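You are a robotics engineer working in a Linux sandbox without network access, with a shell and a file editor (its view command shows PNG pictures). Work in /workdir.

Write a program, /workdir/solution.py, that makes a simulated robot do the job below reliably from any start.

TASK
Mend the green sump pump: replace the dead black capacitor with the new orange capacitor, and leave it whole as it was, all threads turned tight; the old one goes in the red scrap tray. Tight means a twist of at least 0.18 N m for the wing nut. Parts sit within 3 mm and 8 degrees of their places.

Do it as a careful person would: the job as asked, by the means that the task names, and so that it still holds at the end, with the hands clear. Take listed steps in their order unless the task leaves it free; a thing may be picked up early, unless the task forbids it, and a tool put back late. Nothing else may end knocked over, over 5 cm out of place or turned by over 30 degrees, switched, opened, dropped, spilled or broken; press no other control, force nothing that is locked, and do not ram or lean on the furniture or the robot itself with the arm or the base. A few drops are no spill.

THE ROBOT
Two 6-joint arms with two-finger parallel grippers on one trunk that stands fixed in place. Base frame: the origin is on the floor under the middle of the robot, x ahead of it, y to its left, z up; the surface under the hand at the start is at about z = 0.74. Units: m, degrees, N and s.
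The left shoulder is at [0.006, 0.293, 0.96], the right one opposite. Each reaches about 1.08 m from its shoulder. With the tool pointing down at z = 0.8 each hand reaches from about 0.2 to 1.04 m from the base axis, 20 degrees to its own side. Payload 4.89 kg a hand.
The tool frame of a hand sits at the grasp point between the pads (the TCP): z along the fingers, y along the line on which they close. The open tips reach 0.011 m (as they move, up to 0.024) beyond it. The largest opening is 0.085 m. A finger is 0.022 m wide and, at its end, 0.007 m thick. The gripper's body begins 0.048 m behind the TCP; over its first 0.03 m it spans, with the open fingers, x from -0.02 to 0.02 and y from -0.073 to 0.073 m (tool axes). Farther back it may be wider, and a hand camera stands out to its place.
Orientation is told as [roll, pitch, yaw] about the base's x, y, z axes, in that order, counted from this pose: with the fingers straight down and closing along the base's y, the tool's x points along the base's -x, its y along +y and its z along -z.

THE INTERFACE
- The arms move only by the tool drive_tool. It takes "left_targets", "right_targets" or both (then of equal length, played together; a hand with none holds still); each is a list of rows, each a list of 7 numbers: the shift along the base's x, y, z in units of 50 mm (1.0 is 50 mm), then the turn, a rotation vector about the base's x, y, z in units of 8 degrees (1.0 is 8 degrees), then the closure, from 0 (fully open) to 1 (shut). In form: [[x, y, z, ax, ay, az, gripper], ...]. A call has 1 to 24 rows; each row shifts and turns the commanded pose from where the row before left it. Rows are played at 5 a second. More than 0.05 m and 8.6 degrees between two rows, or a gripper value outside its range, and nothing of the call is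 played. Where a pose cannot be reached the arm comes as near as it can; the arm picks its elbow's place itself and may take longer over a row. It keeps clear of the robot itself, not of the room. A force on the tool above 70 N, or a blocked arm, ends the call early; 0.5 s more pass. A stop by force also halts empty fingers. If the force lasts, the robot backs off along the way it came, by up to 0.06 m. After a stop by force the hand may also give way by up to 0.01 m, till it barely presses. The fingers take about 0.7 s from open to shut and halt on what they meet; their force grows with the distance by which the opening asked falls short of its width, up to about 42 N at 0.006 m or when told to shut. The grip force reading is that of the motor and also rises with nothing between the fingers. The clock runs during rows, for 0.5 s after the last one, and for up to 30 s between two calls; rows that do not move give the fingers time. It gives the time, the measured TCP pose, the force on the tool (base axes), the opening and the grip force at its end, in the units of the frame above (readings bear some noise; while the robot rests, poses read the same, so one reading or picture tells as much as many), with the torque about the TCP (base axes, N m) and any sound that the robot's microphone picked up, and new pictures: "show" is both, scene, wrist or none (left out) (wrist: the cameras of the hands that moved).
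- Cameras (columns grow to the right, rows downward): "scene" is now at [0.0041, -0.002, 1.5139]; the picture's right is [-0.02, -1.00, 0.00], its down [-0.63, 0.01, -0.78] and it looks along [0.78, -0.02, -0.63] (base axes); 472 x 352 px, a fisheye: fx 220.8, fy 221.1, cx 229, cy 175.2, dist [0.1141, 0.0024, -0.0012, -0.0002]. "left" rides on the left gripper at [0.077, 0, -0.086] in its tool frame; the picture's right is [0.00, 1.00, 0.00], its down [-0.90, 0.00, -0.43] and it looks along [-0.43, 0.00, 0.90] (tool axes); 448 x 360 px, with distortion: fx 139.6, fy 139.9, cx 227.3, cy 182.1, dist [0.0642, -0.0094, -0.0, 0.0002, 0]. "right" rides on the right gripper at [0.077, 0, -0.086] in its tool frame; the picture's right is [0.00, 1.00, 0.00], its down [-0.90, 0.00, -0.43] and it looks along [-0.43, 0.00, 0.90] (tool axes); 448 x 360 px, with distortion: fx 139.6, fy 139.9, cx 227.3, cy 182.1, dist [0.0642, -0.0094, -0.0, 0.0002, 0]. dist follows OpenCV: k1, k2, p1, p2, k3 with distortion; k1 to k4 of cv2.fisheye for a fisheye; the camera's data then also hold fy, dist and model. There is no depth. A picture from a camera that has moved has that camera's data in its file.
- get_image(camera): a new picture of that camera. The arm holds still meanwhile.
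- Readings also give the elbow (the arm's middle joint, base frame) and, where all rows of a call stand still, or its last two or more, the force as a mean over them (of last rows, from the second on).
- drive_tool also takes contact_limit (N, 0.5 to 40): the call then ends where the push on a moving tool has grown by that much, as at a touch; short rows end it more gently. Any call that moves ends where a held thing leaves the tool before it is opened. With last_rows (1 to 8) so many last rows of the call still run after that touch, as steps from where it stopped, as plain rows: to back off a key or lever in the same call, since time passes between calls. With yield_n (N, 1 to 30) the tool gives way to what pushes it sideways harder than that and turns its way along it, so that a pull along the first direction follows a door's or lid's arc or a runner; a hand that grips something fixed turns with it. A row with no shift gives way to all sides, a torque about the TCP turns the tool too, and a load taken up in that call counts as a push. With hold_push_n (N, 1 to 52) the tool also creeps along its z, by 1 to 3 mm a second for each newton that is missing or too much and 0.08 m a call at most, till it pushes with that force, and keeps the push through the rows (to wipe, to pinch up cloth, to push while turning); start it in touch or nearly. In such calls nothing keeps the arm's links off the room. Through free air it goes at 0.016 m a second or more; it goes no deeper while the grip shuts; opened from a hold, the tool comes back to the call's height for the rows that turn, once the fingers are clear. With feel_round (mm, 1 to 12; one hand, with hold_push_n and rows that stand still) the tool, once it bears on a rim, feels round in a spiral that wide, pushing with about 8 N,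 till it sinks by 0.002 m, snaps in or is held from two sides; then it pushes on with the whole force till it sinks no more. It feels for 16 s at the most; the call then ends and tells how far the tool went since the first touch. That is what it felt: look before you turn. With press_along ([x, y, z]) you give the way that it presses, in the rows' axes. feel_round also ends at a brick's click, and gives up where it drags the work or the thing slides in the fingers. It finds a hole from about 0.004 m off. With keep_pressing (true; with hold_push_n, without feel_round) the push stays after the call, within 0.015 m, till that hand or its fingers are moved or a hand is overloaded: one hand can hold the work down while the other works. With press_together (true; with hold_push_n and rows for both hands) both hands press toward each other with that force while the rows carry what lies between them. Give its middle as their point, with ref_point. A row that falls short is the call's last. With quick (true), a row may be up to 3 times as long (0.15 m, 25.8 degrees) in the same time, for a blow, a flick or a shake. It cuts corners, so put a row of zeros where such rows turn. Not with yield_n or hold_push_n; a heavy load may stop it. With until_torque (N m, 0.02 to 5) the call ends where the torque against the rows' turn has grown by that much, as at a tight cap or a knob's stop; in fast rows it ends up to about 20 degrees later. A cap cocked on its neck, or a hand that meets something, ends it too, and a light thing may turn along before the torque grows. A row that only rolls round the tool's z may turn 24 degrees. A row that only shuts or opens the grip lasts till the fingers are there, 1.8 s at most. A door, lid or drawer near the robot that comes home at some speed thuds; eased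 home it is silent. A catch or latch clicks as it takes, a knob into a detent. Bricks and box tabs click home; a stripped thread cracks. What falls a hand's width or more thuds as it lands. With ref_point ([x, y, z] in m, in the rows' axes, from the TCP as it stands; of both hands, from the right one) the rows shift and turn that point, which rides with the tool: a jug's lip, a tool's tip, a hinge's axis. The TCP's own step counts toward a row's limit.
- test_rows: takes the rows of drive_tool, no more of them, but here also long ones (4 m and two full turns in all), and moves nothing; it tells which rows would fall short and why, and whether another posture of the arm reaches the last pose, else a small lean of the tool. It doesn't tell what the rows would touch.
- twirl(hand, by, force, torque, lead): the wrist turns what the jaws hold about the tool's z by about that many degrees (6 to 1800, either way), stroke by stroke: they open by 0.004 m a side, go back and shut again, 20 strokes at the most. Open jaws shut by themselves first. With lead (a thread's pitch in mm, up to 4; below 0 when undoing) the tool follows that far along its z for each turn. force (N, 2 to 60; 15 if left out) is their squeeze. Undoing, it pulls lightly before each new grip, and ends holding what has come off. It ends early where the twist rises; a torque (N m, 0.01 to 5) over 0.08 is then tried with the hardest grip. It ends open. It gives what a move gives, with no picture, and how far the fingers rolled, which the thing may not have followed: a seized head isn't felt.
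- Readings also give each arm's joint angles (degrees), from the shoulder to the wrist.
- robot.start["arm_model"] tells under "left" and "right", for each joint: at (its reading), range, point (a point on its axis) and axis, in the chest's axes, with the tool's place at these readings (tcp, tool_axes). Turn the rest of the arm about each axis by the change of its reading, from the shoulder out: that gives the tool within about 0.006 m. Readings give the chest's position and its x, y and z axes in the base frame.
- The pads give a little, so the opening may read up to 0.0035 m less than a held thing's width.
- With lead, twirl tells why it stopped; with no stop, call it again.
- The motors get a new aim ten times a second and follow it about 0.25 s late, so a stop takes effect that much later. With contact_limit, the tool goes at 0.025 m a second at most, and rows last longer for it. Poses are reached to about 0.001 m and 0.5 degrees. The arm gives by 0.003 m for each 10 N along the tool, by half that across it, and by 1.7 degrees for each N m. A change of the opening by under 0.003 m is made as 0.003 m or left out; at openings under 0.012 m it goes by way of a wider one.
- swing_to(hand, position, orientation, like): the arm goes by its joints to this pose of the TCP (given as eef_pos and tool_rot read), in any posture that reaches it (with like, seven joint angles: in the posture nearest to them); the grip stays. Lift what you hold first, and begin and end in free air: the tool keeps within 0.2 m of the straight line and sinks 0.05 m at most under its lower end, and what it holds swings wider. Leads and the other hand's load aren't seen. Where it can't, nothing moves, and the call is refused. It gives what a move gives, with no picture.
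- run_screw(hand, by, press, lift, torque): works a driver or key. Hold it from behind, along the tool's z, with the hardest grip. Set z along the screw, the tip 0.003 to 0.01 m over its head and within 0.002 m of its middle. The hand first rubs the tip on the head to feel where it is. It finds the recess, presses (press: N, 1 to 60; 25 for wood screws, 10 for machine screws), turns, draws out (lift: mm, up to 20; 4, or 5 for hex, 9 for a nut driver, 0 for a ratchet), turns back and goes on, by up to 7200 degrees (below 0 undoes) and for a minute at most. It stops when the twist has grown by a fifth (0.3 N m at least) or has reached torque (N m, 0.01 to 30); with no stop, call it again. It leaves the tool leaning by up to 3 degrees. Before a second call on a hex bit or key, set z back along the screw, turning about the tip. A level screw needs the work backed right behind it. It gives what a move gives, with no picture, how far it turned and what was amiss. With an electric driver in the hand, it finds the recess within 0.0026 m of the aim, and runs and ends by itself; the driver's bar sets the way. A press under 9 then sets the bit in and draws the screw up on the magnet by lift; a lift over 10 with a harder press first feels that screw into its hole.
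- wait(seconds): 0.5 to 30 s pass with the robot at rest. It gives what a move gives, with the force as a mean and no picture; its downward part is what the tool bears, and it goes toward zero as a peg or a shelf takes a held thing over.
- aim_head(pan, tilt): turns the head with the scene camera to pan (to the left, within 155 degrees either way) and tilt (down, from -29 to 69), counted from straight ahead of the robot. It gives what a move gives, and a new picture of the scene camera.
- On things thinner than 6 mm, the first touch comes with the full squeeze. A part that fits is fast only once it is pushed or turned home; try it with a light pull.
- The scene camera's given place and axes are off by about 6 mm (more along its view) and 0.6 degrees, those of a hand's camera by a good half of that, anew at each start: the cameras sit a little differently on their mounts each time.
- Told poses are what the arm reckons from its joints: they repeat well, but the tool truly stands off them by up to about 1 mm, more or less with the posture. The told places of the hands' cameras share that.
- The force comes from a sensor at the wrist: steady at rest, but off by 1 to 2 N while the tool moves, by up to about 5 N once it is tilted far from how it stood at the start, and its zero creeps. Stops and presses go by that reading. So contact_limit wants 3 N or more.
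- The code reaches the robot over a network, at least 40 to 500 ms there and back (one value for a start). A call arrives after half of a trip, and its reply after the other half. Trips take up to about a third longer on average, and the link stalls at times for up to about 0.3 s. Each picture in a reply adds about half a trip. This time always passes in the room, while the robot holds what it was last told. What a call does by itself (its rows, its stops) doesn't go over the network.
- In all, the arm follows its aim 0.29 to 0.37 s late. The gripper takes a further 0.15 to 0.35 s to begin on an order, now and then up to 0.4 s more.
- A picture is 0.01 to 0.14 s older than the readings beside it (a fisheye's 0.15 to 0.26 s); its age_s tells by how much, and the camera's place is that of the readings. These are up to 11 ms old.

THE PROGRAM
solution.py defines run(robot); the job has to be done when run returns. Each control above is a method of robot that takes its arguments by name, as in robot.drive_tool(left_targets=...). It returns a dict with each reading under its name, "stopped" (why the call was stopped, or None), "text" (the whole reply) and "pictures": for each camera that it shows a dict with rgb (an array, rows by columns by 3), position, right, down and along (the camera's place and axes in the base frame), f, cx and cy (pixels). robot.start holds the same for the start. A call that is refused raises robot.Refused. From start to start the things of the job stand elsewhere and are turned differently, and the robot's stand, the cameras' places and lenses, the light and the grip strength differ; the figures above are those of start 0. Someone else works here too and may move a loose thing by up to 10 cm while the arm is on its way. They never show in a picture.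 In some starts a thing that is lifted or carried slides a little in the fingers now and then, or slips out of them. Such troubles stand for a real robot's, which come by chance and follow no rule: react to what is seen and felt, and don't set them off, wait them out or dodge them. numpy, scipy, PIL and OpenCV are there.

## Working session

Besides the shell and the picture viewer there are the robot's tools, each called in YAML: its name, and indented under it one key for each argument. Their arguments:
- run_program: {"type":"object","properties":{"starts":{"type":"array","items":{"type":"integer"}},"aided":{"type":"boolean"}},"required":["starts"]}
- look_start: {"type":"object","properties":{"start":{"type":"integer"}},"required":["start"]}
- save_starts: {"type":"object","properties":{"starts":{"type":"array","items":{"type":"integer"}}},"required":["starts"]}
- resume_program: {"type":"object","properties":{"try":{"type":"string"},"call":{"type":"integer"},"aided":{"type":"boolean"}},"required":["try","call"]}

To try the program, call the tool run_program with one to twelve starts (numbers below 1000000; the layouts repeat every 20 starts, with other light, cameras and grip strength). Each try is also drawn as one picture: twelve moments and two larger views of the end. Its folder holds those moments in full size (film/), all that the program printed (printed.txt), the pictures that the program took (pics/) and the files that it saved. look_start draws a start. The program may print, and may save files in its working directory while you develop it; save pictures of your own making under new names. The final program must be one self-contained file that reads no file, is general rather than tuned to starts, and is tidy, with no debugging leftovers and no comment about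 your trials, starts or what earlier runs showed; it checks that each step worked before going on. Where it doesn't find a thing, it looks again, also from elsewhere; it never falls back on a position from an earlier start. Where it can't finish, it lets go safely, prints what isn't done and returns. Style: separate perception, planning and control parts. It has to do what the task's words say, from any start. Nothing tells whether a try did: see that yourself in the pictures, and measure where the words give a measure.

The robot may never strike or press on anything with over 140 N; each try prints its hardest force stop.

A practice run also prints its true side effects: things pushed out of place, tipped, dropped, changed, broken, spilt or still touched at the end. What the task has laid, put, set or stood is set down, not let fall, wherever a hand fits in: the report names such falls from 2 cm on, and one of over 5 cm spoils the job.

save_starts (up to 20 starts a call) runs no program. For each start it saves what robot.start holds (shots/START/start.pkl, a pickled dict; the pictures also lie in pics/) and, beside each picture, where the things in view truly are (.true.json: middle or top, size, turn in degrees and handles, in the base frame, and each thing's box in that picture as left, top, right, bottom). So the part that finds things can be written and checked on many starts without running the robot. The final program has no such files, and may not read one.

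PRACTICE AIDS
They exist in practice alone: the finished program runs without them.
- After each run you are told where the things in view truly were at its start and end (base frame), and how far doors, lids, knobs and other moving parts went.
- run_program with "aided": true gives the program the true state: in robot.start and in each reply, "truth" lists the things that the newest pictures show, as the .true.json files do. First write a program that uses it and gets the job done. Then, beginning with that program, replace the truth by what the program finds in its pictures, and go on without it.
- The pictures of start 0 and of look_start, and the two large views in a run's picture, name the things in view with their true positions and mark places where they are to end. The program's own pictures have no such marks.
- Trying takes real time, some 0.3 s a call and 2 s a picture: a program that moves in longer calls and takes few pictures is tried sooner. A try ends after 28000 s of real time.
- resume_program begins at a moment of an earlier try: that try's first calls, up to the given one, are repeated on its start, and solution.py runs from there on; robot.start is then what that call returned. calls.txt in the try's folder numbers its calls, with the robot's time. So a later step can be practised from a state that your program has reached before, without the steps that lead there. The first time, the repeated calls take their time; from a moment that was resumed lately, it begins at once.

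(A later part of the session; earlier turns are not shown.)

run_program:
  starts: [0,1,2,5,6,9,12,17,18,19]
  aided: true

```text
start 0: the program ran to its end; ended at 231 s after 83 calls; force stops 0; side effects: none; picture: runs/018_start0/film.png
truly, at the start (base frame, m): new orange capacitor middle [0.747, -0.329, 0.767], turned -178.0 degrees; sump pump cover middle [0.857, -0.13, 0.918], turned -90.0 degrees; wing nut middle [0.913, -0.13, 0.93], turned -90.0 degrees; wing nut middle [0.811, -0.071, 0.93], turned -90.0 degrees; wing nut middle [0.811, -0.189, 0.93], turned -90.0 degrees; red scrap tray top [0.743, 0.103, 0.744], turned -55.0 degrees
truly, at the end (base frame, m): new orange capacitor middle [0.747, -0.329, 0.767], turned -178.0 degrees; sump pump cover middle [0.857, -0.13, 0.918], turned -90.0 degrees; wing nut middle [0.656, -0.209, 0.75], turned -66.0 degrees; wing nut middle [0.636, -0.084, 0.746], turned -48.0 degrees; wing nut middle [0.811, -0.189, 0.93], turned -90.0 degrees; red scrap tray top [0.743, 0.103, 0.744], turned -55.0 degrees; green sump pump middle [0.854, -0.142, 0.836], turned -90.0 degrees; red scrap tray middle [0.743, 0.103, 0.755], turned -55.0 degrees
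the wing nut left the fingers; trying again 228.0
   not found wing nut [ 0.6352 -0.1295  1.012 ] [(array([ 0.656, -0.209,  0.74 ]), 24.0, 0), (array([ 0.636, -0.084,  0.734]), 42.0, 98), (array([ 0.811, -0.189,  0.92 ]), 0.0, 0)]
Stopped: lost. Not done: take off wing nut 2; take off wing nut 3; take off the cover; take off the clamp bar; take off the cushion cap; put the dead capacitor in the tray; fit the new capacitor; fit the cushion cap; fit the clamp bar; fit the cover; fit and tighten wing nut 1; fit and tighten wing nut 2; fit and tighten wing nut 3; check that the dead capacitor is in the tray
calls 83 t 231.0 cpu 0.3

start 1: the program ran to its end; ended at 455 s after 190 calls; force stops 0; side effects: none; picture: runs/018_start1/film.png
truly, at the start (base frame, m): new orange capacitor middle [0.726, -0.151, 0.767], turned 35.0 degrees; sump pump cover middle [0.807, 0.02, 0.918], turned -90.0 degrees; wing nut middle [0.863, 0.02, 0.93], turned -90.0 degrees; wing nut middle [0.761, 0.079, 0.93], turned -90.0 degrees; wing nut middle [0.761, -0.039, 0.93], turned -90.0 degrees; red scrap tray top [0.795, 0.273, 0.744], turned -68.0 degrees
truly, at the end (base frame, m): new orange capacitor middle [0.726, -0.151, 0.767], turned 35.0 degrees; red cushion cap middle [0.575, 0.19, 0.746], turned -90.0 degrees; sump pump cover middle [0.597, -0.11, 0.786], turned -90.0 degrees; clamp bar middle [0.515, 0.11, 0.744], turned -90.0 degrees; wing nut middle [0.616, 0.119, 0.75], turned 72.0 degrees; wing nut middle [0.665, 0.179, 0.75], turned 49.0 degrees; wing nut middle [0.586, 0.039, 0.75], turned -49.0 degrees; dead black capacitor middle [0.635, 0.25, 0.767], turned -90.0 degrees; red scrap tray top [0.795, 0.273, 0.744], turned -68.0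 degrees; red scrap tray middle [0.795, 0.273, 0.755], turned -68.0 degrees; casing tube middle [0.805, 0.43, 0.809], turned -90.0 degrees; green sump pump middle [0.803, 0.008, 0.836], turned -90.0 degrees; stage diffuser middle [0.715, 0.515, 0.746], turned -90.0 degrees; stage diffuser middle [0.803, 0.515, 0.746], turned -90.0 degrees; outlet head middle [0.895, 0.49, 0.761], turned -90.0 degrees; stage impeller middle [0.71, 0.6, 0.75], turned -90.0 degrees
Traceback (most recent call last):
  File "solution.py", line 970, in run
    try: _run(spy)
         ~~~~^^^^^
  File "solution.py", line 929, in run
    step()
    ~~~~^^
  File "solution.py", line 882, in scrap
    arm, grasp = taken
    ^^^^^^^^^^
TypeError: cannot unpack non-iterable NoneType object
calls 190 t 454.7 cpu 1.4

start 2: the program ran to its end; ended at 483 s after 191 calls; force stops 0; side effects: none; picture: runs/018_start2/film.png
truly, at the start (base frame, m): new orange capacitor middle [0.813, 0.031, 0.767], turned 0.0 degrees; sump pump cover middle [0.707, 0.02, 0.918], turned -90.0 degrees; wing nut middle [0.763, 0.02, 0.93], turned -90.0 degrees; wing nut middle [0.661, 0.079, 0.93], turned -90.0 degrees; wing nut middle [0.661, -0.039, 0.93], turned -90.0 degrees; red scrap tray top [0.638, 0.235, 0.744], turned -75.0 degrees; casing tube middle [0.705, 0.43, 0.809], turned -90.0 degrees; red scrap tray middle [0.638, 0.235, 0.755], turned -75.0 degrees
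truly, at the end (base frame, m): red cushion cap middle [0.415, -0.009, 0.746], turned -90.0 degrees; sump pump cover middle [0.447, 0.24, 0.786], turned -90.0 degrees; clamp bar middle [0.395, 0.09, 0.744], turned -90.0 degrees; wing nut middle [0.514, 0.12, 0.75], turned 72.0 degrees; wing nut middle [0.486, 0.04, 0.75], turned 52.0 degrees; wing nut middle [0.495, -0.04, 0.75], turned -50.0 degrees; dead black capacitor middle [0.535, 0.35, 0.767], turned -105.0 degrees; red scrap tray top [0.638, 0.235, 0.744], turned -75.0 degrees; red scrap tray middle [0.638, 0.235, 0.755], turned -75.0 degrees; casing tube middle [0.705, 0.43, 0.809], turned -90.0 degrees; stage diffuser middle [0.615, 0.515, 0.746], turned -90.0 degrees; stage diffuser middle [0.703, 0.515, 0.746], turned -90.0 degrees; stage impeller middle [0.61, 0.6, 0.75], turned -90.0 degrees; outlet head middle [0.795, 0.49, 0.761], turned -90.0 degrees; stage impeller middle [0.69, 0.6, 0.75], turned -90.0 degrees; stage impeller middle [0.61, 0.68, 0.75], turned -90.0 degrees
Traceback (most recent call last):
  File "solution.py", line 970, in run
    try: _run(spy)
         ~~~~^^^^^
  File "solution.py", line 929, in run
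    step()
    ~~~~^^
  File "solution.py", line 882, in scrap
    arm, grasp = taken
    ^^^^^^^^^^
TypeError: cannot unpack non-iterable NoneType object
calls 191 t 482.6 cpu 1.4

start 5: the program ran to its end; ended at 522 s after 195 calls; force stops 0; side effects: none; picture: runs/018_start5/film.png
truly, at the start (base frame, m): new orange capacitor middle [0.728, -0.149, 0.767], turned 16.0 degrees; sump pump cover middle [0.607, 0.02, 0.918], turned -90.0 degrees; wing nut middle [0.663, 0.02, 0.93], turned -90.0 degrees; wing nut middle [0.561, 0.079, 0.93], turned -90.0 degrees; wing nut middle [0.561, -0.039, 0.93], turned -90.0 degrees; red scrap tray top [0.689, 0.204, 0.744], turned -125.0 degrees
truly, at the end (base frame, m): new orange capacitor middle [0.728, -0.149, 0.767], turned 16.0 degrees; red cushion cap middle [0.412, -0.01, 0.746], turned -78.0 degrees; sump pump cover middle [0.418, 0.3, 0.786], turned -90.0 degrees; clamp bar middle [0.345, 0.16, 0.744], turned -90.0 degrees; wing nut middle [0.395, 0.07, 0.75], turned 51.0 degrees; wing nut middle [0.516, 0.209, 0.75], turned -9.0 degrees; dead black capacitor middle [0.335, 0.02, 0.767], turned -90.0 degrees; red scrap tray top [0.689, 0.204, 0.744], turned -125.0 degrees; green sump pump middle [0.604, 0.008, 0.836], turned -90.0 degrees; red scrap tray middle [0.689, 0.204, 0.755], turned -125.0 degrees
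the cushion cap left the fingers; trying again 482.6
   found again [ 0.412 -0.01   0.74 ] False
Traceback (most recent call last):
  File "solution.py", line 970, in run
    try: _run(spy)
         ~~~~^^^^^
  File "solution.py", line 929, in run
    step()
    ~~~~^^
  File "solution.py", line 882, in scrap
    arm, grasp = taken
    ^^^^^^^^^^
TypeError: cannot unpack non-iterable NoneType object
calls 195 t 520.9 cpu 1.4

start 6: the program ran to its end; ended at 468 s after 195 calls; force stops 0; side effects: none; picture: runs/018_start6/film.png
truly, at the start (base frame, m): new orange capacitor middle [0.809, 0.051, 0.767], turned -111.0 degrees; sump pump cover middle [0.657, 0.02, 0.918], turned -90.0 degrees; wing nut middle [0.713, 0.02, 0.93], turned -90.0 degrees; wing nut middle [0.611, 0.079, 0.93], turned -90.0 degrees; wing nut middle [0.611, -0.039, 0.93], turned -90.0 degrees; red scrap tray top [0.598, 0.235, 0.744], turned -77.0 degrees; casing tube middle [0.655, 0.43, 0.809], turned -90.0 degrees
truly, at the end (base frame, m): red cushion cap middle [0.375, -0.01, 0.746], turned -90.0 degrees; sump pump cover middle [0.327, 0.13, 0.786], turned -90.0 degrees; clamp bar middle [0.446, 0.3, 0.744], turned -90.0 degrees; wing nut middle [0.466, 0.12, 0.75], turned 72.0 degrees; wing nut middle [0.436, 0.05, 0.75], turned 51.0 degrees; wing nut middle [0.445, 0.2, 0.75], turned -48.0 degrees; dead black capacitor middle [0.536, 0.37, 0.767], turned -90.0 degrees; red scrap tray top [0.598, 0.235, 0.744], turned -77.0 degrees; casing tube middle [0.655, 0.43, 0.809], turned -90.0 degrees; stage diffuser middle [0.565, 0.515, 0.746], turned -90.0 degrees; red scrap tray middle [0.598, 0.235, 0.755], turned -77.0 degrees; stage diffuser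 middle [0.653, 0.515, 0.746], turned -90.0 degrees; stage impeller middle [0.56, 0.6, 0.75], turned -90.0 degrees; outlet head middle [0.745, 0.49, 0.761], turned -90.0 degrees; stage impeller middle [0.64, 0.6, 0.75], turned -90.0 degrees; stage impeller middle [0.56, 0.68, 0.75], turned -90.0 degrees
Traceback (most recent call last):
  File "solution.py", line 970, in run
    try: _run(spy)
         ~~~~^^^^^
  File "solution.py", line 929, in run
    step()
    ~~~~^^
  File "solution.py", line 882, in scrap
    arm, grasp = taken
    ^^^^^^^^^^
TypeError: cannot unpack non-iterable NoneType object
calls 195 t 468.2 cpu 1.4

start 9: the program ran to its end; ended at 501 s after 189 calls; force stops 0; side effects: none; picture: runs/018_start9/film.png
truly, at the start (base frame, m): new orange capacitor middle [0.595, -0.087, 0.767], turned 150.0 degrees; sump pump cover middle [0.757, 0.02, 0.918], turned -90.0 degrees; wing nut middle [0.813, 0.02, 0.93], turned -90.0 degrees; wing nut middle [0.711, 0.079, 0.93], turned -90.0 degrees; wing nut middle [0.711, -0.039, 0.93], turned -90.0 degrees; red scrap tray top [0.808, 0.201, 0.744], turned -85.0 degrees; casing tube middle [0.755, 0.43, 0.809], turned -90.0 degrees
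truly, at the end (base frame, m): new orange capacitor middle [0.595, -0.087, 0.767], turned 150.0 degrees; red cushion cap middle [0.515, -0.04, 0.746], turned -90.0 degrees; sump pump cover middle [0.436, 0.13, 0.786], turned -90.0 degrees; clamp bar middle [0.665, 0.269, 0.744], turned -90.0 degrees; wing nut middle [0.565, 0.119, 0.75], turned 74.0 degrees; wing nut middle [0.614, 0.179, 0.75], turned 51.0 degrees; wing nut middle [0.535, 0.039, 0.75], turned -43.0 degrees; dead black capacitor middle [0.545, 0.22, 0.767], turned -105.0 degrees; red scrap tray top [0.808, 0.201, 0.744], turned -85.0 degrees; red scrap tray middle [0.808, 0.201, 0.755], turned -85.0 degrees; green sump pump middle [0.753, 0.008, 0.836], turned -90.0 degrees; casing tube middle [0.755, 0.43, 0.809], turned -90.0 degrees; stage diffuser middle [0.665, 0.515, 0.746], turned -90.0 degrees; stage diffuser middle [0.753, 0.515, 0.746], turned -90.0 degrees; stage impeller middle [0.66, 0.6, 0.75], turned -90.0 degrees; outlet head middle [0.845, 0.49, 0.761], turned -90.0 degrees
Traceback (most recent call last):
  File "solution.py", line 970, in run
    try: _run(spy)
         ~~~~^^^^^
  File "solution.py", line 929, in run
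    step()
    ~~~~^^
  File "solution.py", line 882, in scrap
    arm, grasp = taken
    ^^^^^^^^^^
TypeError: cannot unpack non-iterable NoneType object
calls 189 t 500.2 cpu 1.4

start 12: the program ran to its end; ended at 511 s after 179 calls; force stops 0; side effects: none; picture: runs/018_start12/film.png
truly, at the start (base frame, m): new orange capacitor middle [0.864, -0.07, 0.767], turned 19.0 degrees; sump pump cover middle [0.707, -0.08, 0.918], turned -90.0 degrees; wing nut middle [0.763, -0.08, 0.93], turned -90.0 degrees; wing nut middle [0.661, -0.021, 0.93], turned -90.0 degrees; wing nut middle [0.661, -0.139, 0.93], turned -90.0 degrees; red scrap tray top [0.61, 0.089, 0.744], turned -89.0 degrees; casing tube middle [0.705, 0.33, 0.809], turned -90.0 degrees
truly, at the end (base frame, m): red cushion cap middle [0.475, -0.25, 0.746], turned -90.0 degrees; sump pump cover middle [0.707, -0.299, 0.786], turned -90.0 degrees; clamp bar middle [0.475, 0.0, 0.744], turned -90.0 degrees; wing nut middle [0.514, -0.179, 0.75], turned -69.0 degrees; wing nut middle [0.486, -0.1, 0.75], turned 52.0 degrees; wing nut middle [0.565, -0.24, 0.75], turned -47.0 degrees; dead black capacitor middle [0.375, -0.01, 0.767], turned -90.0 degrees; red scrap tray top [0.61, 0.089, 0.744], turned -89.0 degrees; red scrap tray middle [0.61, 0.089, 0.755], turned -89.0 degrees; green sump pump middle [0.704, -0.092, 0.836], turned -90.0 degrees
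Traceback (most recent call last):
  File "solution.py", line 970, in run
    try: _run(spy)
         ~~~~^^^^^
  File "solution.py", line 929, in run
    step()
    ~~~~^^
  File "solution.py", line 882, in scrap
    arm, grasp = taken
    ^^^^^^^^^^
TypeError: cannot unpack non-iterable NoneType object
calls 179 t 510.1 cpu 1.4

start 17: the program ran to its end; ended at 499 s after 191 calls; force stops 0; side effects: none; picture: runs/018_start17/film.png
truly, at the start (base frame, m): new orange capacitor middle [0.799, 0.149, 0.767], turned -161.0 degrees; sump pump cover middle [0.757, 0.02, 0.918], turned -90.0 degrees; wing nut middle [0.711, 0.079, 0.93], turned -90.0 degrees; wing nut middle [0.711, -0.039, 0.93], turned -90.0 degrees; red scrap tray top [0.747, 0.266, 0.744], turned -120.0 degrees; casing tube middle [0.755, 0.43, 0.809], turned -90.0 degrees; green sump pump middle [0.753, 0.008, 0.836], turned -90.0 degrees
truly, at the end (base frame, m): new orange capacitor middle [0.799, 0.149, 0.767], turned -161.0 degrees; red cushion cap middle [0.475, 0.109, 0.746], turned -90.0 degrees; sump pump cover middle [0.587, -0.09, 0.786], turned -90.0 degrees; clamp bar middle [0.515, 0.21, 0.744], turned -90.0 degrees; wing nut middle [0.536, 0.05, 0.75], turned -48.0 degrees; dead black capacitor middle [0.465, 0.02, 0.767], turned -90.0 degrees; red scrap tray top [0.747, 0.266, 0.744], turned -120.0 degrees; green sump pump middle [0.754, 0.008, 0.836], turned -90.0 degrees; red scrap tray middle [0.747, 0.266, 0.755], turned -120.0 degrees
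Traceback (most recent call last):
  File "solution.py", line 970, in run
    try: _run(spy)
         ~~~~^^^^^
  File "solution.py", line 929, in run
    step()
    ~~~~^^
  File "solution.py", line 882, in scrap
    arm, grasp = taken
    ^^^^^^^^^^
TypeError: cannot unpack non-iterable NoneType object
calls 191 t 498.3 cpu 1.5

start 18: the program ran to its end; ended at 490 s after 184 calls; force stops 0; side effects: none; picture: runs/018_start18/film.png
truly, at the start (base frame, m): new orange capacitor middle [0.63, -0.112, 0.767], turned 58.0 degrees; sump pump cover middle [0.757, -0.03, 0.918], turned -90.0 degrees; wing nut middle [0.813, -0.03, 0.93], turned -90.0 degrees; wing nut middle [0.711, -0.089, 0.93], turned -90.0 degrees; red scrap tray top [0.8, 0.154, 0.744], turned -66.0 degrees
truly, at the end (base frame, m): new orange capacitor middle [0.63, -0.112, 0.767], turned 58.0 degrees; red cushion cap middle [0.514, -0.16, 0.746], turned -75.0 degrees; sump pump cover middle [0.578, 0.059, 0.786], turned -90.0 degrees; wing nut middle [0.545, -0.08, 0.75], turned -57.0 degrees; wing nut middle [0.595, -0.179, 0.75], turned 50.0 degrees; wing nut middle [0.665, -0.22, 0.75], turned -49.0 degrees; dead black capacitor middle [0.445, -0.02, 0.767], turned -120.0 degrees; red scrap tray top [0.8, 0.154, 0.744], turned -66.0 degrees; green sump pump middle [0.753, -0.042, 0.836], turned -90.0 degrees; red scrap tray middle [0.8, 0.154, 0.755], turned -66.0 degrees
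Traceback (most recent call last):
  File "solution.py", line 970, in run
    try: _run(spy)
         ~~~~^^^^^
  File "solution.py", line 929, in run
    step()
    ~~~~^^
  File "solution.py", line 882, in scrap
    arm, grasp = taken
    ^^^^^^^^^^
TypeError: cannot unpack non-iterable NoneType object
calls 184 t 489.0 cpu 1.4

start 19: the program ran to its end; ended at 438 s after 164 calls; force stops 0; side effects: none; picture: runs/018_start19/film.png
truly, at the start (base frame, m): new orange capacitor middle [0.492, -0.009, 0.767], turned 99.0 degrees; sump pump cover middle [0.607, -0.08, 0.918], turned -90.0 degrees; wing nut middle [0.663, -0.08, 0.93], turned -90.0 degrees; wing nut middle [0.561, -0.021, 0.93], turned -90.0 degrees; wing nut middle [0.561, -0.139, 0.93], turned -90.0 degrees; red scrap tray top [0.517, 0.131, 0.744], turned -87.0 degrees; green sump pump middle [0.603, -0.092, 0.836], turned -90.0 degrees
truly, at the end (base frame, m): new orange capacitor middle [0.492, -0.009, 0.767], turned 99.0 degrees; red cushion cap middle [0.385, -0.26, 0.746], turned -120.0 degrees; sump pump cover middle [0.617, -0.301, 0.786], turned -90.0 degrees; clamp bar middle [0.386, -0.01, 0.744], turned -90.0 degrees; wing nut middle [0.415, -0.18, 0.75], turned -68.0 degrees; wing nut middle [0.465, -0.249, 0.75], turned 50.0 degrees; wing nut middle [0.386, -0.11, 0.75], turned -49.0 degrees; dead black capacitor middle [0.595, -0.08, 0.883], turned -90.0 degrees; red scrap tray top [0.517, 0.131, 0.744], turned -87.0 degrees; green sump pump middle [0.604, -0.092, 0.836], turned -90.0 degrees; red scrap tray middle [0.517, 0.131, 0.755], turned -87.0 degrees; leaflet middle [0.803, -0.38, 0.873], turned -92.0 degrees; casing tube middle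 [0.605, 0.33, 0.809], turned -90.0 degrees
Stopped: no way was found to move the dead capacitor. Not done: put the dead capacitor in the tray; fit the new capacitor; fit the cushion cap; fit the clamp bar; fit the cover; fit and tighten wing nut 1; fit and tighten wing nut 2; fit and tighten wing nut 3; check that the dead capacitor is in the tray
calls 164 t 438.0 cpu 0.7
```

```bash
cd /workdir && ls && wc -l src/* dev/* && cat src/a_head.py src/c_planning.py
```

```text
dev
pics
runs
shots
solution.py
src
start0
tab.py
tmp
   99 src/a_head.py
  185 src/c_planning.py
  134 src/d_arm.py
  486 src/e_job.py
   29 dev/base.py
   39 dev/dbg.py
   40 dev/e1.py
    8 dev/mk.sh
   13 dev/mont.py
   18 dev/show.py
   31 dev/stub.py
   33 dev/t_carry.py
   47 dev/xl.py
 1162 total
"""Replaces the run capacitor of the sump pump and puts the pump together again.

The file has four parts: what is known of the robot and the pump, perception (pictures to poses),
planning (grasps, parking places, routes) and control (arm motions and the steps of the job).
Lengths are in metres and angles in degrees, in the robot's base frame unless said otherwise.
"""
from dataclasses import dataclass
from itertools import product

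import cv2
import numpy as np
from scipy.optimize import least_squares
from scipy.spatial.transform import Rotation

# ======================================================================================
# What is known of the robot and of the pump
# ======================================================================================

TABLE = 0.74
UP = np.array([0.0, 0.0, 1.0])
FULL_OPENING = 0.085
ARM_AXIS = {'left': np.array([0.06, 0.42]), 'right': np.array([0.06, -0.42])}
REST = {'left': np.array([0.36, 0.31, 1.17]), 'right': np.array([0.36, -0.31, 1.17])}
ROLL_RANGE = 168.0


@dataclass(frozen=True)
class Kind:
    """Measures of one kind of part. Its yaw is that of the axis along which the pads lie."""
    name: str
    height: float
    radius: float     # of its footprint
    width: float      # between the pads
    tips: float       # height of the fingertips over its foot when it is gripped
    opening: float    # of the jaws on the way down
    seat: float       # height of its foot over the table when it is in the pump
    entry: float      # how far over that it first meets the pump
    draw: float       # straight lift that takes it clear of the pump
    period: float     # turn after which it looks the same; 0 for a round part


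NUT = Kind('wing nut', 0.020, 0.016, 0.0316, 0.0020, 0.048, 0.186, 0.006, 0.030, 180)
COVER = Kind('cover', 0.092, 0.080, 0.0116, 0.0605, 0.040, 0.132, 0.060, 0.075, 360)
BAR = Kind('clamp bar', 0.008, 0.040, 0.0139, 0.0012, 0.034, 0.175, 0.008, 0.030, 180)
CAP = Kind('cushion cap', 0.013, 0.020, 0.0389, 0.0015, 0.060, 0.162, 0.009, 0.045, 0)
OLD = Kind('dead capacitor', 0.055, 0.015, 0.0297, 0.0260, 0.050, 0.116, 0.020, 0.090, 0)
NEW = Kind('new capacitor', 0.055, 0.015, 0.0297, 0.0260, 0.050, 0.116, 0.020, 0.090, 0)
TRAY = Kind('scrap tray', 0.030, 0.088, 0.0, 0.0, 0.0, 0.0, 0.0, 0.0, 180)

STUD_CIRCLE = 0.068
STUD_TURNS = 6.0          # turns of a wing nut between tight and free
PITCH = 0.001
NUT_TIGHT = NUT.seat - STUD_TURNS * PITCH
TRAY_FLOOR = 0.004
TIGHT_TORQUE = 0.30       # N m, well over the 0.18 that is asked


@dataclass(eq=False)
class Part:
    """A part, where it was last seen, and where it belongs in the pump."""
    kind: Kind
    pos: np.ndarray = None        # middle of its foot
    yaw: float = 0.0
    home: np.ndarray = None
    fitted: bool = False
    turns: float = 0.0            # of a wing nut, counted from tight


def wrap(angle, period=360.0):
    return (angle + period / 2) % period - period / 2


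def unit(angle):
    return np.array([np.cos(np.radians(angle)), np.sin(np.radians(angle)), 0.0])


def bearing(vector):
    return float(np.degrees(np.arctan2(vector[1], vector[0])))


def flat_distance(a, b):
    return float(np.hypot(a[0] - b[0], a[1] - b[1]))


def about_z(angle):
    return Rotation.from_euler('z', angle, degrees=True).as_matrix()


def tool_axes(yaw, lean=(0.0, 0.0)):
    """Axes of a tool that is rolled by yaw and whose fingers lean along the level vector lean."""
    tilt = Rotation.from_rotvec([lean[1], -lean[0], 0.0], degrees=True).as_matrix()
    return tilt @ about_z(yaw) @ np.diag([-1.0, 1.0, -1.0])


def fingertip_reach(opening):
    """How far the fingertips stand beyond the TCP."""
    return float(np.interp(opening, [0, 0.015, 0.032, 0.05, 0.085], [0.024, 0.0243, 0.0235, 0.0207, 0.0108]))


# ======================================================================================
# Planning
# ======================================================================================

@dataclass(frozen=True)
class Grasp:
    """How a hand stands at a part: its roll, and its tilt about the line on which the jaws close."""
    side: str
    yaw: float
    pitch: float = 0.0

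    @property
    def lean(self):
        return self.pitch * unit(self.yaw)[:2]

    @property
    def axes(self):
        return tool_axes(self.yaw, self.lean)

    def tcp(self, kind, foot, tips=None):
        """TCP that brings the fingertips to their height on a part of this kind."""
        bite = 0.003
        pivot = foot + UP * ((kind.tips if tips is None else tips) + bite)
        return pivot - self.axes[:, 2] * (fingertip_reach(kind.width) - bite)


def heading(side, tcp):
    """Tool yaw at which the wrist's last joint stands in the middle of its range."""
    offset = tcp[:2] - ARM_AXIS[side]
    aside = np.degrees(np.arcsin(min(1.0, 0.134 / np.linalg.norm(offset))))
    return bearing(offset) + (aside if side == 'left' else -aside)


def spare_reach(side, tcp, axes):
    """How much farther the arm could stretch at this pose."""
    wrist = tcp - 0.242 * axes[:, 2]
    offset = wrist[:2] - ARM_AXIS[side]
    outward = axes[:2, 2] @ offset / np.linalg.norm(offset)
    rise = wrist[2] - 0.1 * outward - 0.96
    level = np.sqrt(max(0.817 ** 2 - rise ** 2, 0.0)) + 0.1 * np.sqrt(1 - outward ** 2)
    return float(np.hypot(level, 0.134) - np.linalg.norm(offset))


def within_reach(side, tcp, axes):
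    """The point, drawn toward the arm as far as it has to be."""
    offset = np.append(tcp[:2] - ARM_AXIS[side], 0.0)
    return tcp - offset / np.linalg.norm(offset) * max(0.0, 0.006 - spare_reach(side, tcp, axes))


def column(side, tcp, axes, top):
    """Points on the way from tcp up to the height top, straight up as far as the arm reaches."""
    heights = np.linspace(tcp[2], top, int(np.ceil(max(top - tcp[2], 0.0) / 0.04)) + 1)
    return [tcp] + [within_reach(side, np.append(tcp[:2], z), axes) for z in heights[1:]]


def hand_spheres(opening):
    """Spheres (x, y, z, radius in the tool's frame) that enclose fingers, body, camera and wrist."""
    y = opening / 2
    fingers = [(0, y + 0.002, 0.012, 0.012), (0, y + 0.004, -0.010, 0.013), (0, y + 0.014, -0.030, 0.017),
               (0, 0.028 + y / 2, -0.052, 0.022), (0, 0.050, -0.075, 0.022)]
    body = [(0, 0, -0.075, 0.030), (0, 0, -0.105, 0.040), (0, 0, -0.140, 0.042), (0, 0, -0.180, 0.045),
            (0, 0, -0.242, 0.060), (0.080, 0, -0.100, 0.028), (0.065, 0, -0.130, 0.030)]
    return np.array(fingers + [(x, -y, z, r) for x, y, z, r in fingers] + body, float)


class Bench:
    """What stands on the table, as upright cylinders (x, y, radius, top), and ways among them."""

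    def __init__(self, centre, yaw):
        self.centre, self.yaw = centre, yaw
        self.parts = []
        self.strangers = np.zeros((0, 4))
        self.bare = lambda points: np.ones(len(points), bool)

    def on_pump(self, x, y, z):
        return self.centre + about_z(self.yaw) @ np.array([x, y, z])

    def stud(self, index, z):
        return self.centre + STUD_CIRCLE * unit(self.yaw + 120 * index) + UP * z

    def cylinders(self, skip=None, pump=True):
        rows = []
        if pump:
            rows += [(*self.centre[:2], 0.062, TABLE + 0.135), (*self.centre[:2], 0.040, TABLE + 0.185),
                     (*self.on_pump(0.045, -0.080, 0)[:2], 0.024, TABLE + 0.10),
                     (*self.on_pump(0.040, 0.066, 0)[:2], 0.020, TABLE + 0.135)]
            for index in range(3):
                x, y, _ = self.stud(index, 0)
                rows += [(x, y, 0.012, TABLE + 0.135), (x, y, 0.004, TABLE + 0.192)]
        rows += [(*part.pos[:2], part.kind.radius, part.pos[2] + part.kind.height) for part in self.parts
                 if part is not skip and part.pos is not None and (pump or not part.fitted)]
        return np.vstack([np.reshape(rows, (-1, 4)), self.strangers])

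    def clearance(self, tcp, axes, opening, cylinders):
        spheres = hand_spheres(opening)
        middles = tcp + spheres[:, :3] @ axes.T
        aside = np.linalg.norm(middles[:, None, :2] - cylinders[:, :2], axis=2) - cylinders[:, 2]
        above = middles[:, None, 2] - cylinders[:, 3]
        gaps = np.hypot(np.maximum(aside, 0), np.maximum(above, 0)) + np.minimum(np.maximum(aside, above), 0)
        return float((gaps - spheres[:, 3:]).min(initial=1.0))

    def cruise_height(self, start, goal, hang, skip):
        """TCP height at which the hand, and a load that hangs so far below it, clears the way."""
        cylinders = self.cylinders(skip)
        way = np.linspace(start[:2], goal[:2], 30)
        aside = np.linalg.norm(way[:, None] - cylinders[:, :2], axis=2).min(axis=0) - cylinders[:, 2]
        top = cylinders[aside < 0.11, 3].max(initial=TABLE + 0.02)
        return max(top + 0.015 + hang, min(start[2], goal[2]))

    def rate(self, grasp, part, foot, in_pump):
        """Cost of holding the part at this place with this grasp, or None if that can't be done."""
        kind, axes = part.kind, grasp.axes
        tcp = grasp.tcp(kind, foot)
        lift = kind.draw if in_pump else 0.05
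        if abs(wrap(grasp.yaw - heading(grasp.side, tcp))) > ROLL_RANGE - 15:
            return None
        if spare_reach(grasp.side, tcp + UP * lift, axes) < 0.008:
            return None
        if in_pump:
            return abs(grasp.pitch)
        cylinders = self.cylinders(part)
        room = min(self.clearance(point, axes, kind.opening, cylinders)
                   for point in column(grasp.side, tcp, axes, TABLE + 0.27))
        return abs(grasp.pitch) + 1000 * max(0.0, 0.025 - room) if room > 0.003 else None

    def yaws(self, part, in_pump):
        """Tool yaws at which the jaws fit the part, in the pump or as it stands on the table."""
        if part.kind is NUT and in_pump:
            return [bearing(part.home - self.centre) + turn + flip for turn in (0, -20, 20) for flip in (0, 180)]
        if in_pump:
            return [self.yaw + 90, self.yaw - 90]
        if part.kind.period == 0:
            return list(np.arange(-180.0, 180.0, 15.0))
        return [part.yaw, part.yaw + 180]

    def plan_transfer(self, side, part, goal, into_pump, max_pitch=12.0):
        """Best pair of grasps, at the part and at its goal, with their cost; None if there is none."""
        best = None
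        firsts = self.yaws(part, part.fitted)
        for pitch in sorted(np.arange(-max_pitch, max_pitch + 0.1, 1.5), key=abs):
            if best and best[0] <= abs(pitch):
                break
            takes = [(self.rate(Grasp(side, yaw, pitch), part, part.pos, part.fitted), yaw) for yaw in firsts]
            takes = [(cost, yaw) for cost, yaw in takes if cost is not None]
            if not takes:
                continue
            seconds = self.yaws(part, True) if into_pump else firsts[0] + np.arange(0.0, 360.0, 15.0)
            puts = [(self.rate(Grasp(side, yaw, pitch), part, goal, into_pump), yaw) for yaw in seconds]
            puts = [(cost, yaw) for cost, yaw in puts if cost is not None]
            for (take_cost, first), (put_cost, second) in product(takes, puts):
                if part.kind is COVER and into_pump and abs(wrap(first - part.yaw - second + self.yaw + 90)) > 1:
                    continue
                cost = take_cost + put_cost + abs(wrap(second - first)) / 200 + abs(wrap(first)) / 2000
                if best is None or cost < best[0]:
                    best = cost, Grasp(side, first, pitch), Grasp(side, second, pitch)
        return best

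    def parking_place(self, part, sides):
        """Bare spot near the pump where the hands that are named can set the part down and take it up."""
        grid = np.stack(np.meshgrid(np.arange(-0.36, 0.06, 0.01), np.arange(-0.36, 0.36, 0.01)), -1).reshape(-1, 2)
        spots = self.centre[:2] + grid
        free = spots[:, 0] > 0.30
        for x, y, radius, top in self.cylinders(part):
            hand = 0.125 if top > TABLE + 0.10 else 0.06
            need = max(radius + hand, part.kind.radius + max(0.06, radius + 0.03))
            free &= np.hypot(spots[:, 0] - x, spots[:, 1] - y) > need
        for side in sides:
            free &= np.abs(np.linalg.norm(spots - ARM_AXIS[side], axis=1) - 0.59) < 0.23
            free &= np.linalg.norm(spots - REST['left' if side == 'right' else 'right'][:2], axis=1) > 0.30
        ring = np.array([radius * unit(angle) for angle in range(0, 360, 30)
                         for radius in np.linspace(0, part.kind.radius + 0.04, 4)])
        own_side = np.mean([ARM_AXIS[side] for side in sides], axis=0)
        cost = np.linalg.norm(grid, axis=1) + 0.3 * np.linalg.norm(spots - own_side, axis=1)
        for spot in spots[free][np.argsort(cost[free])]:
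            place = np.append(spot, TABLE)
            if self.bare(place + ring).mean() > 0.9:
                return place
        return None


def working_side(bench):
    """The arm that has less far to go to the farthest wing nut."""
    return min(ARM_AXIS, key=lambda side: max(flat_distance(bench.stud(k, 0), ARM_AXIS[side]) for k in range(3)))
```

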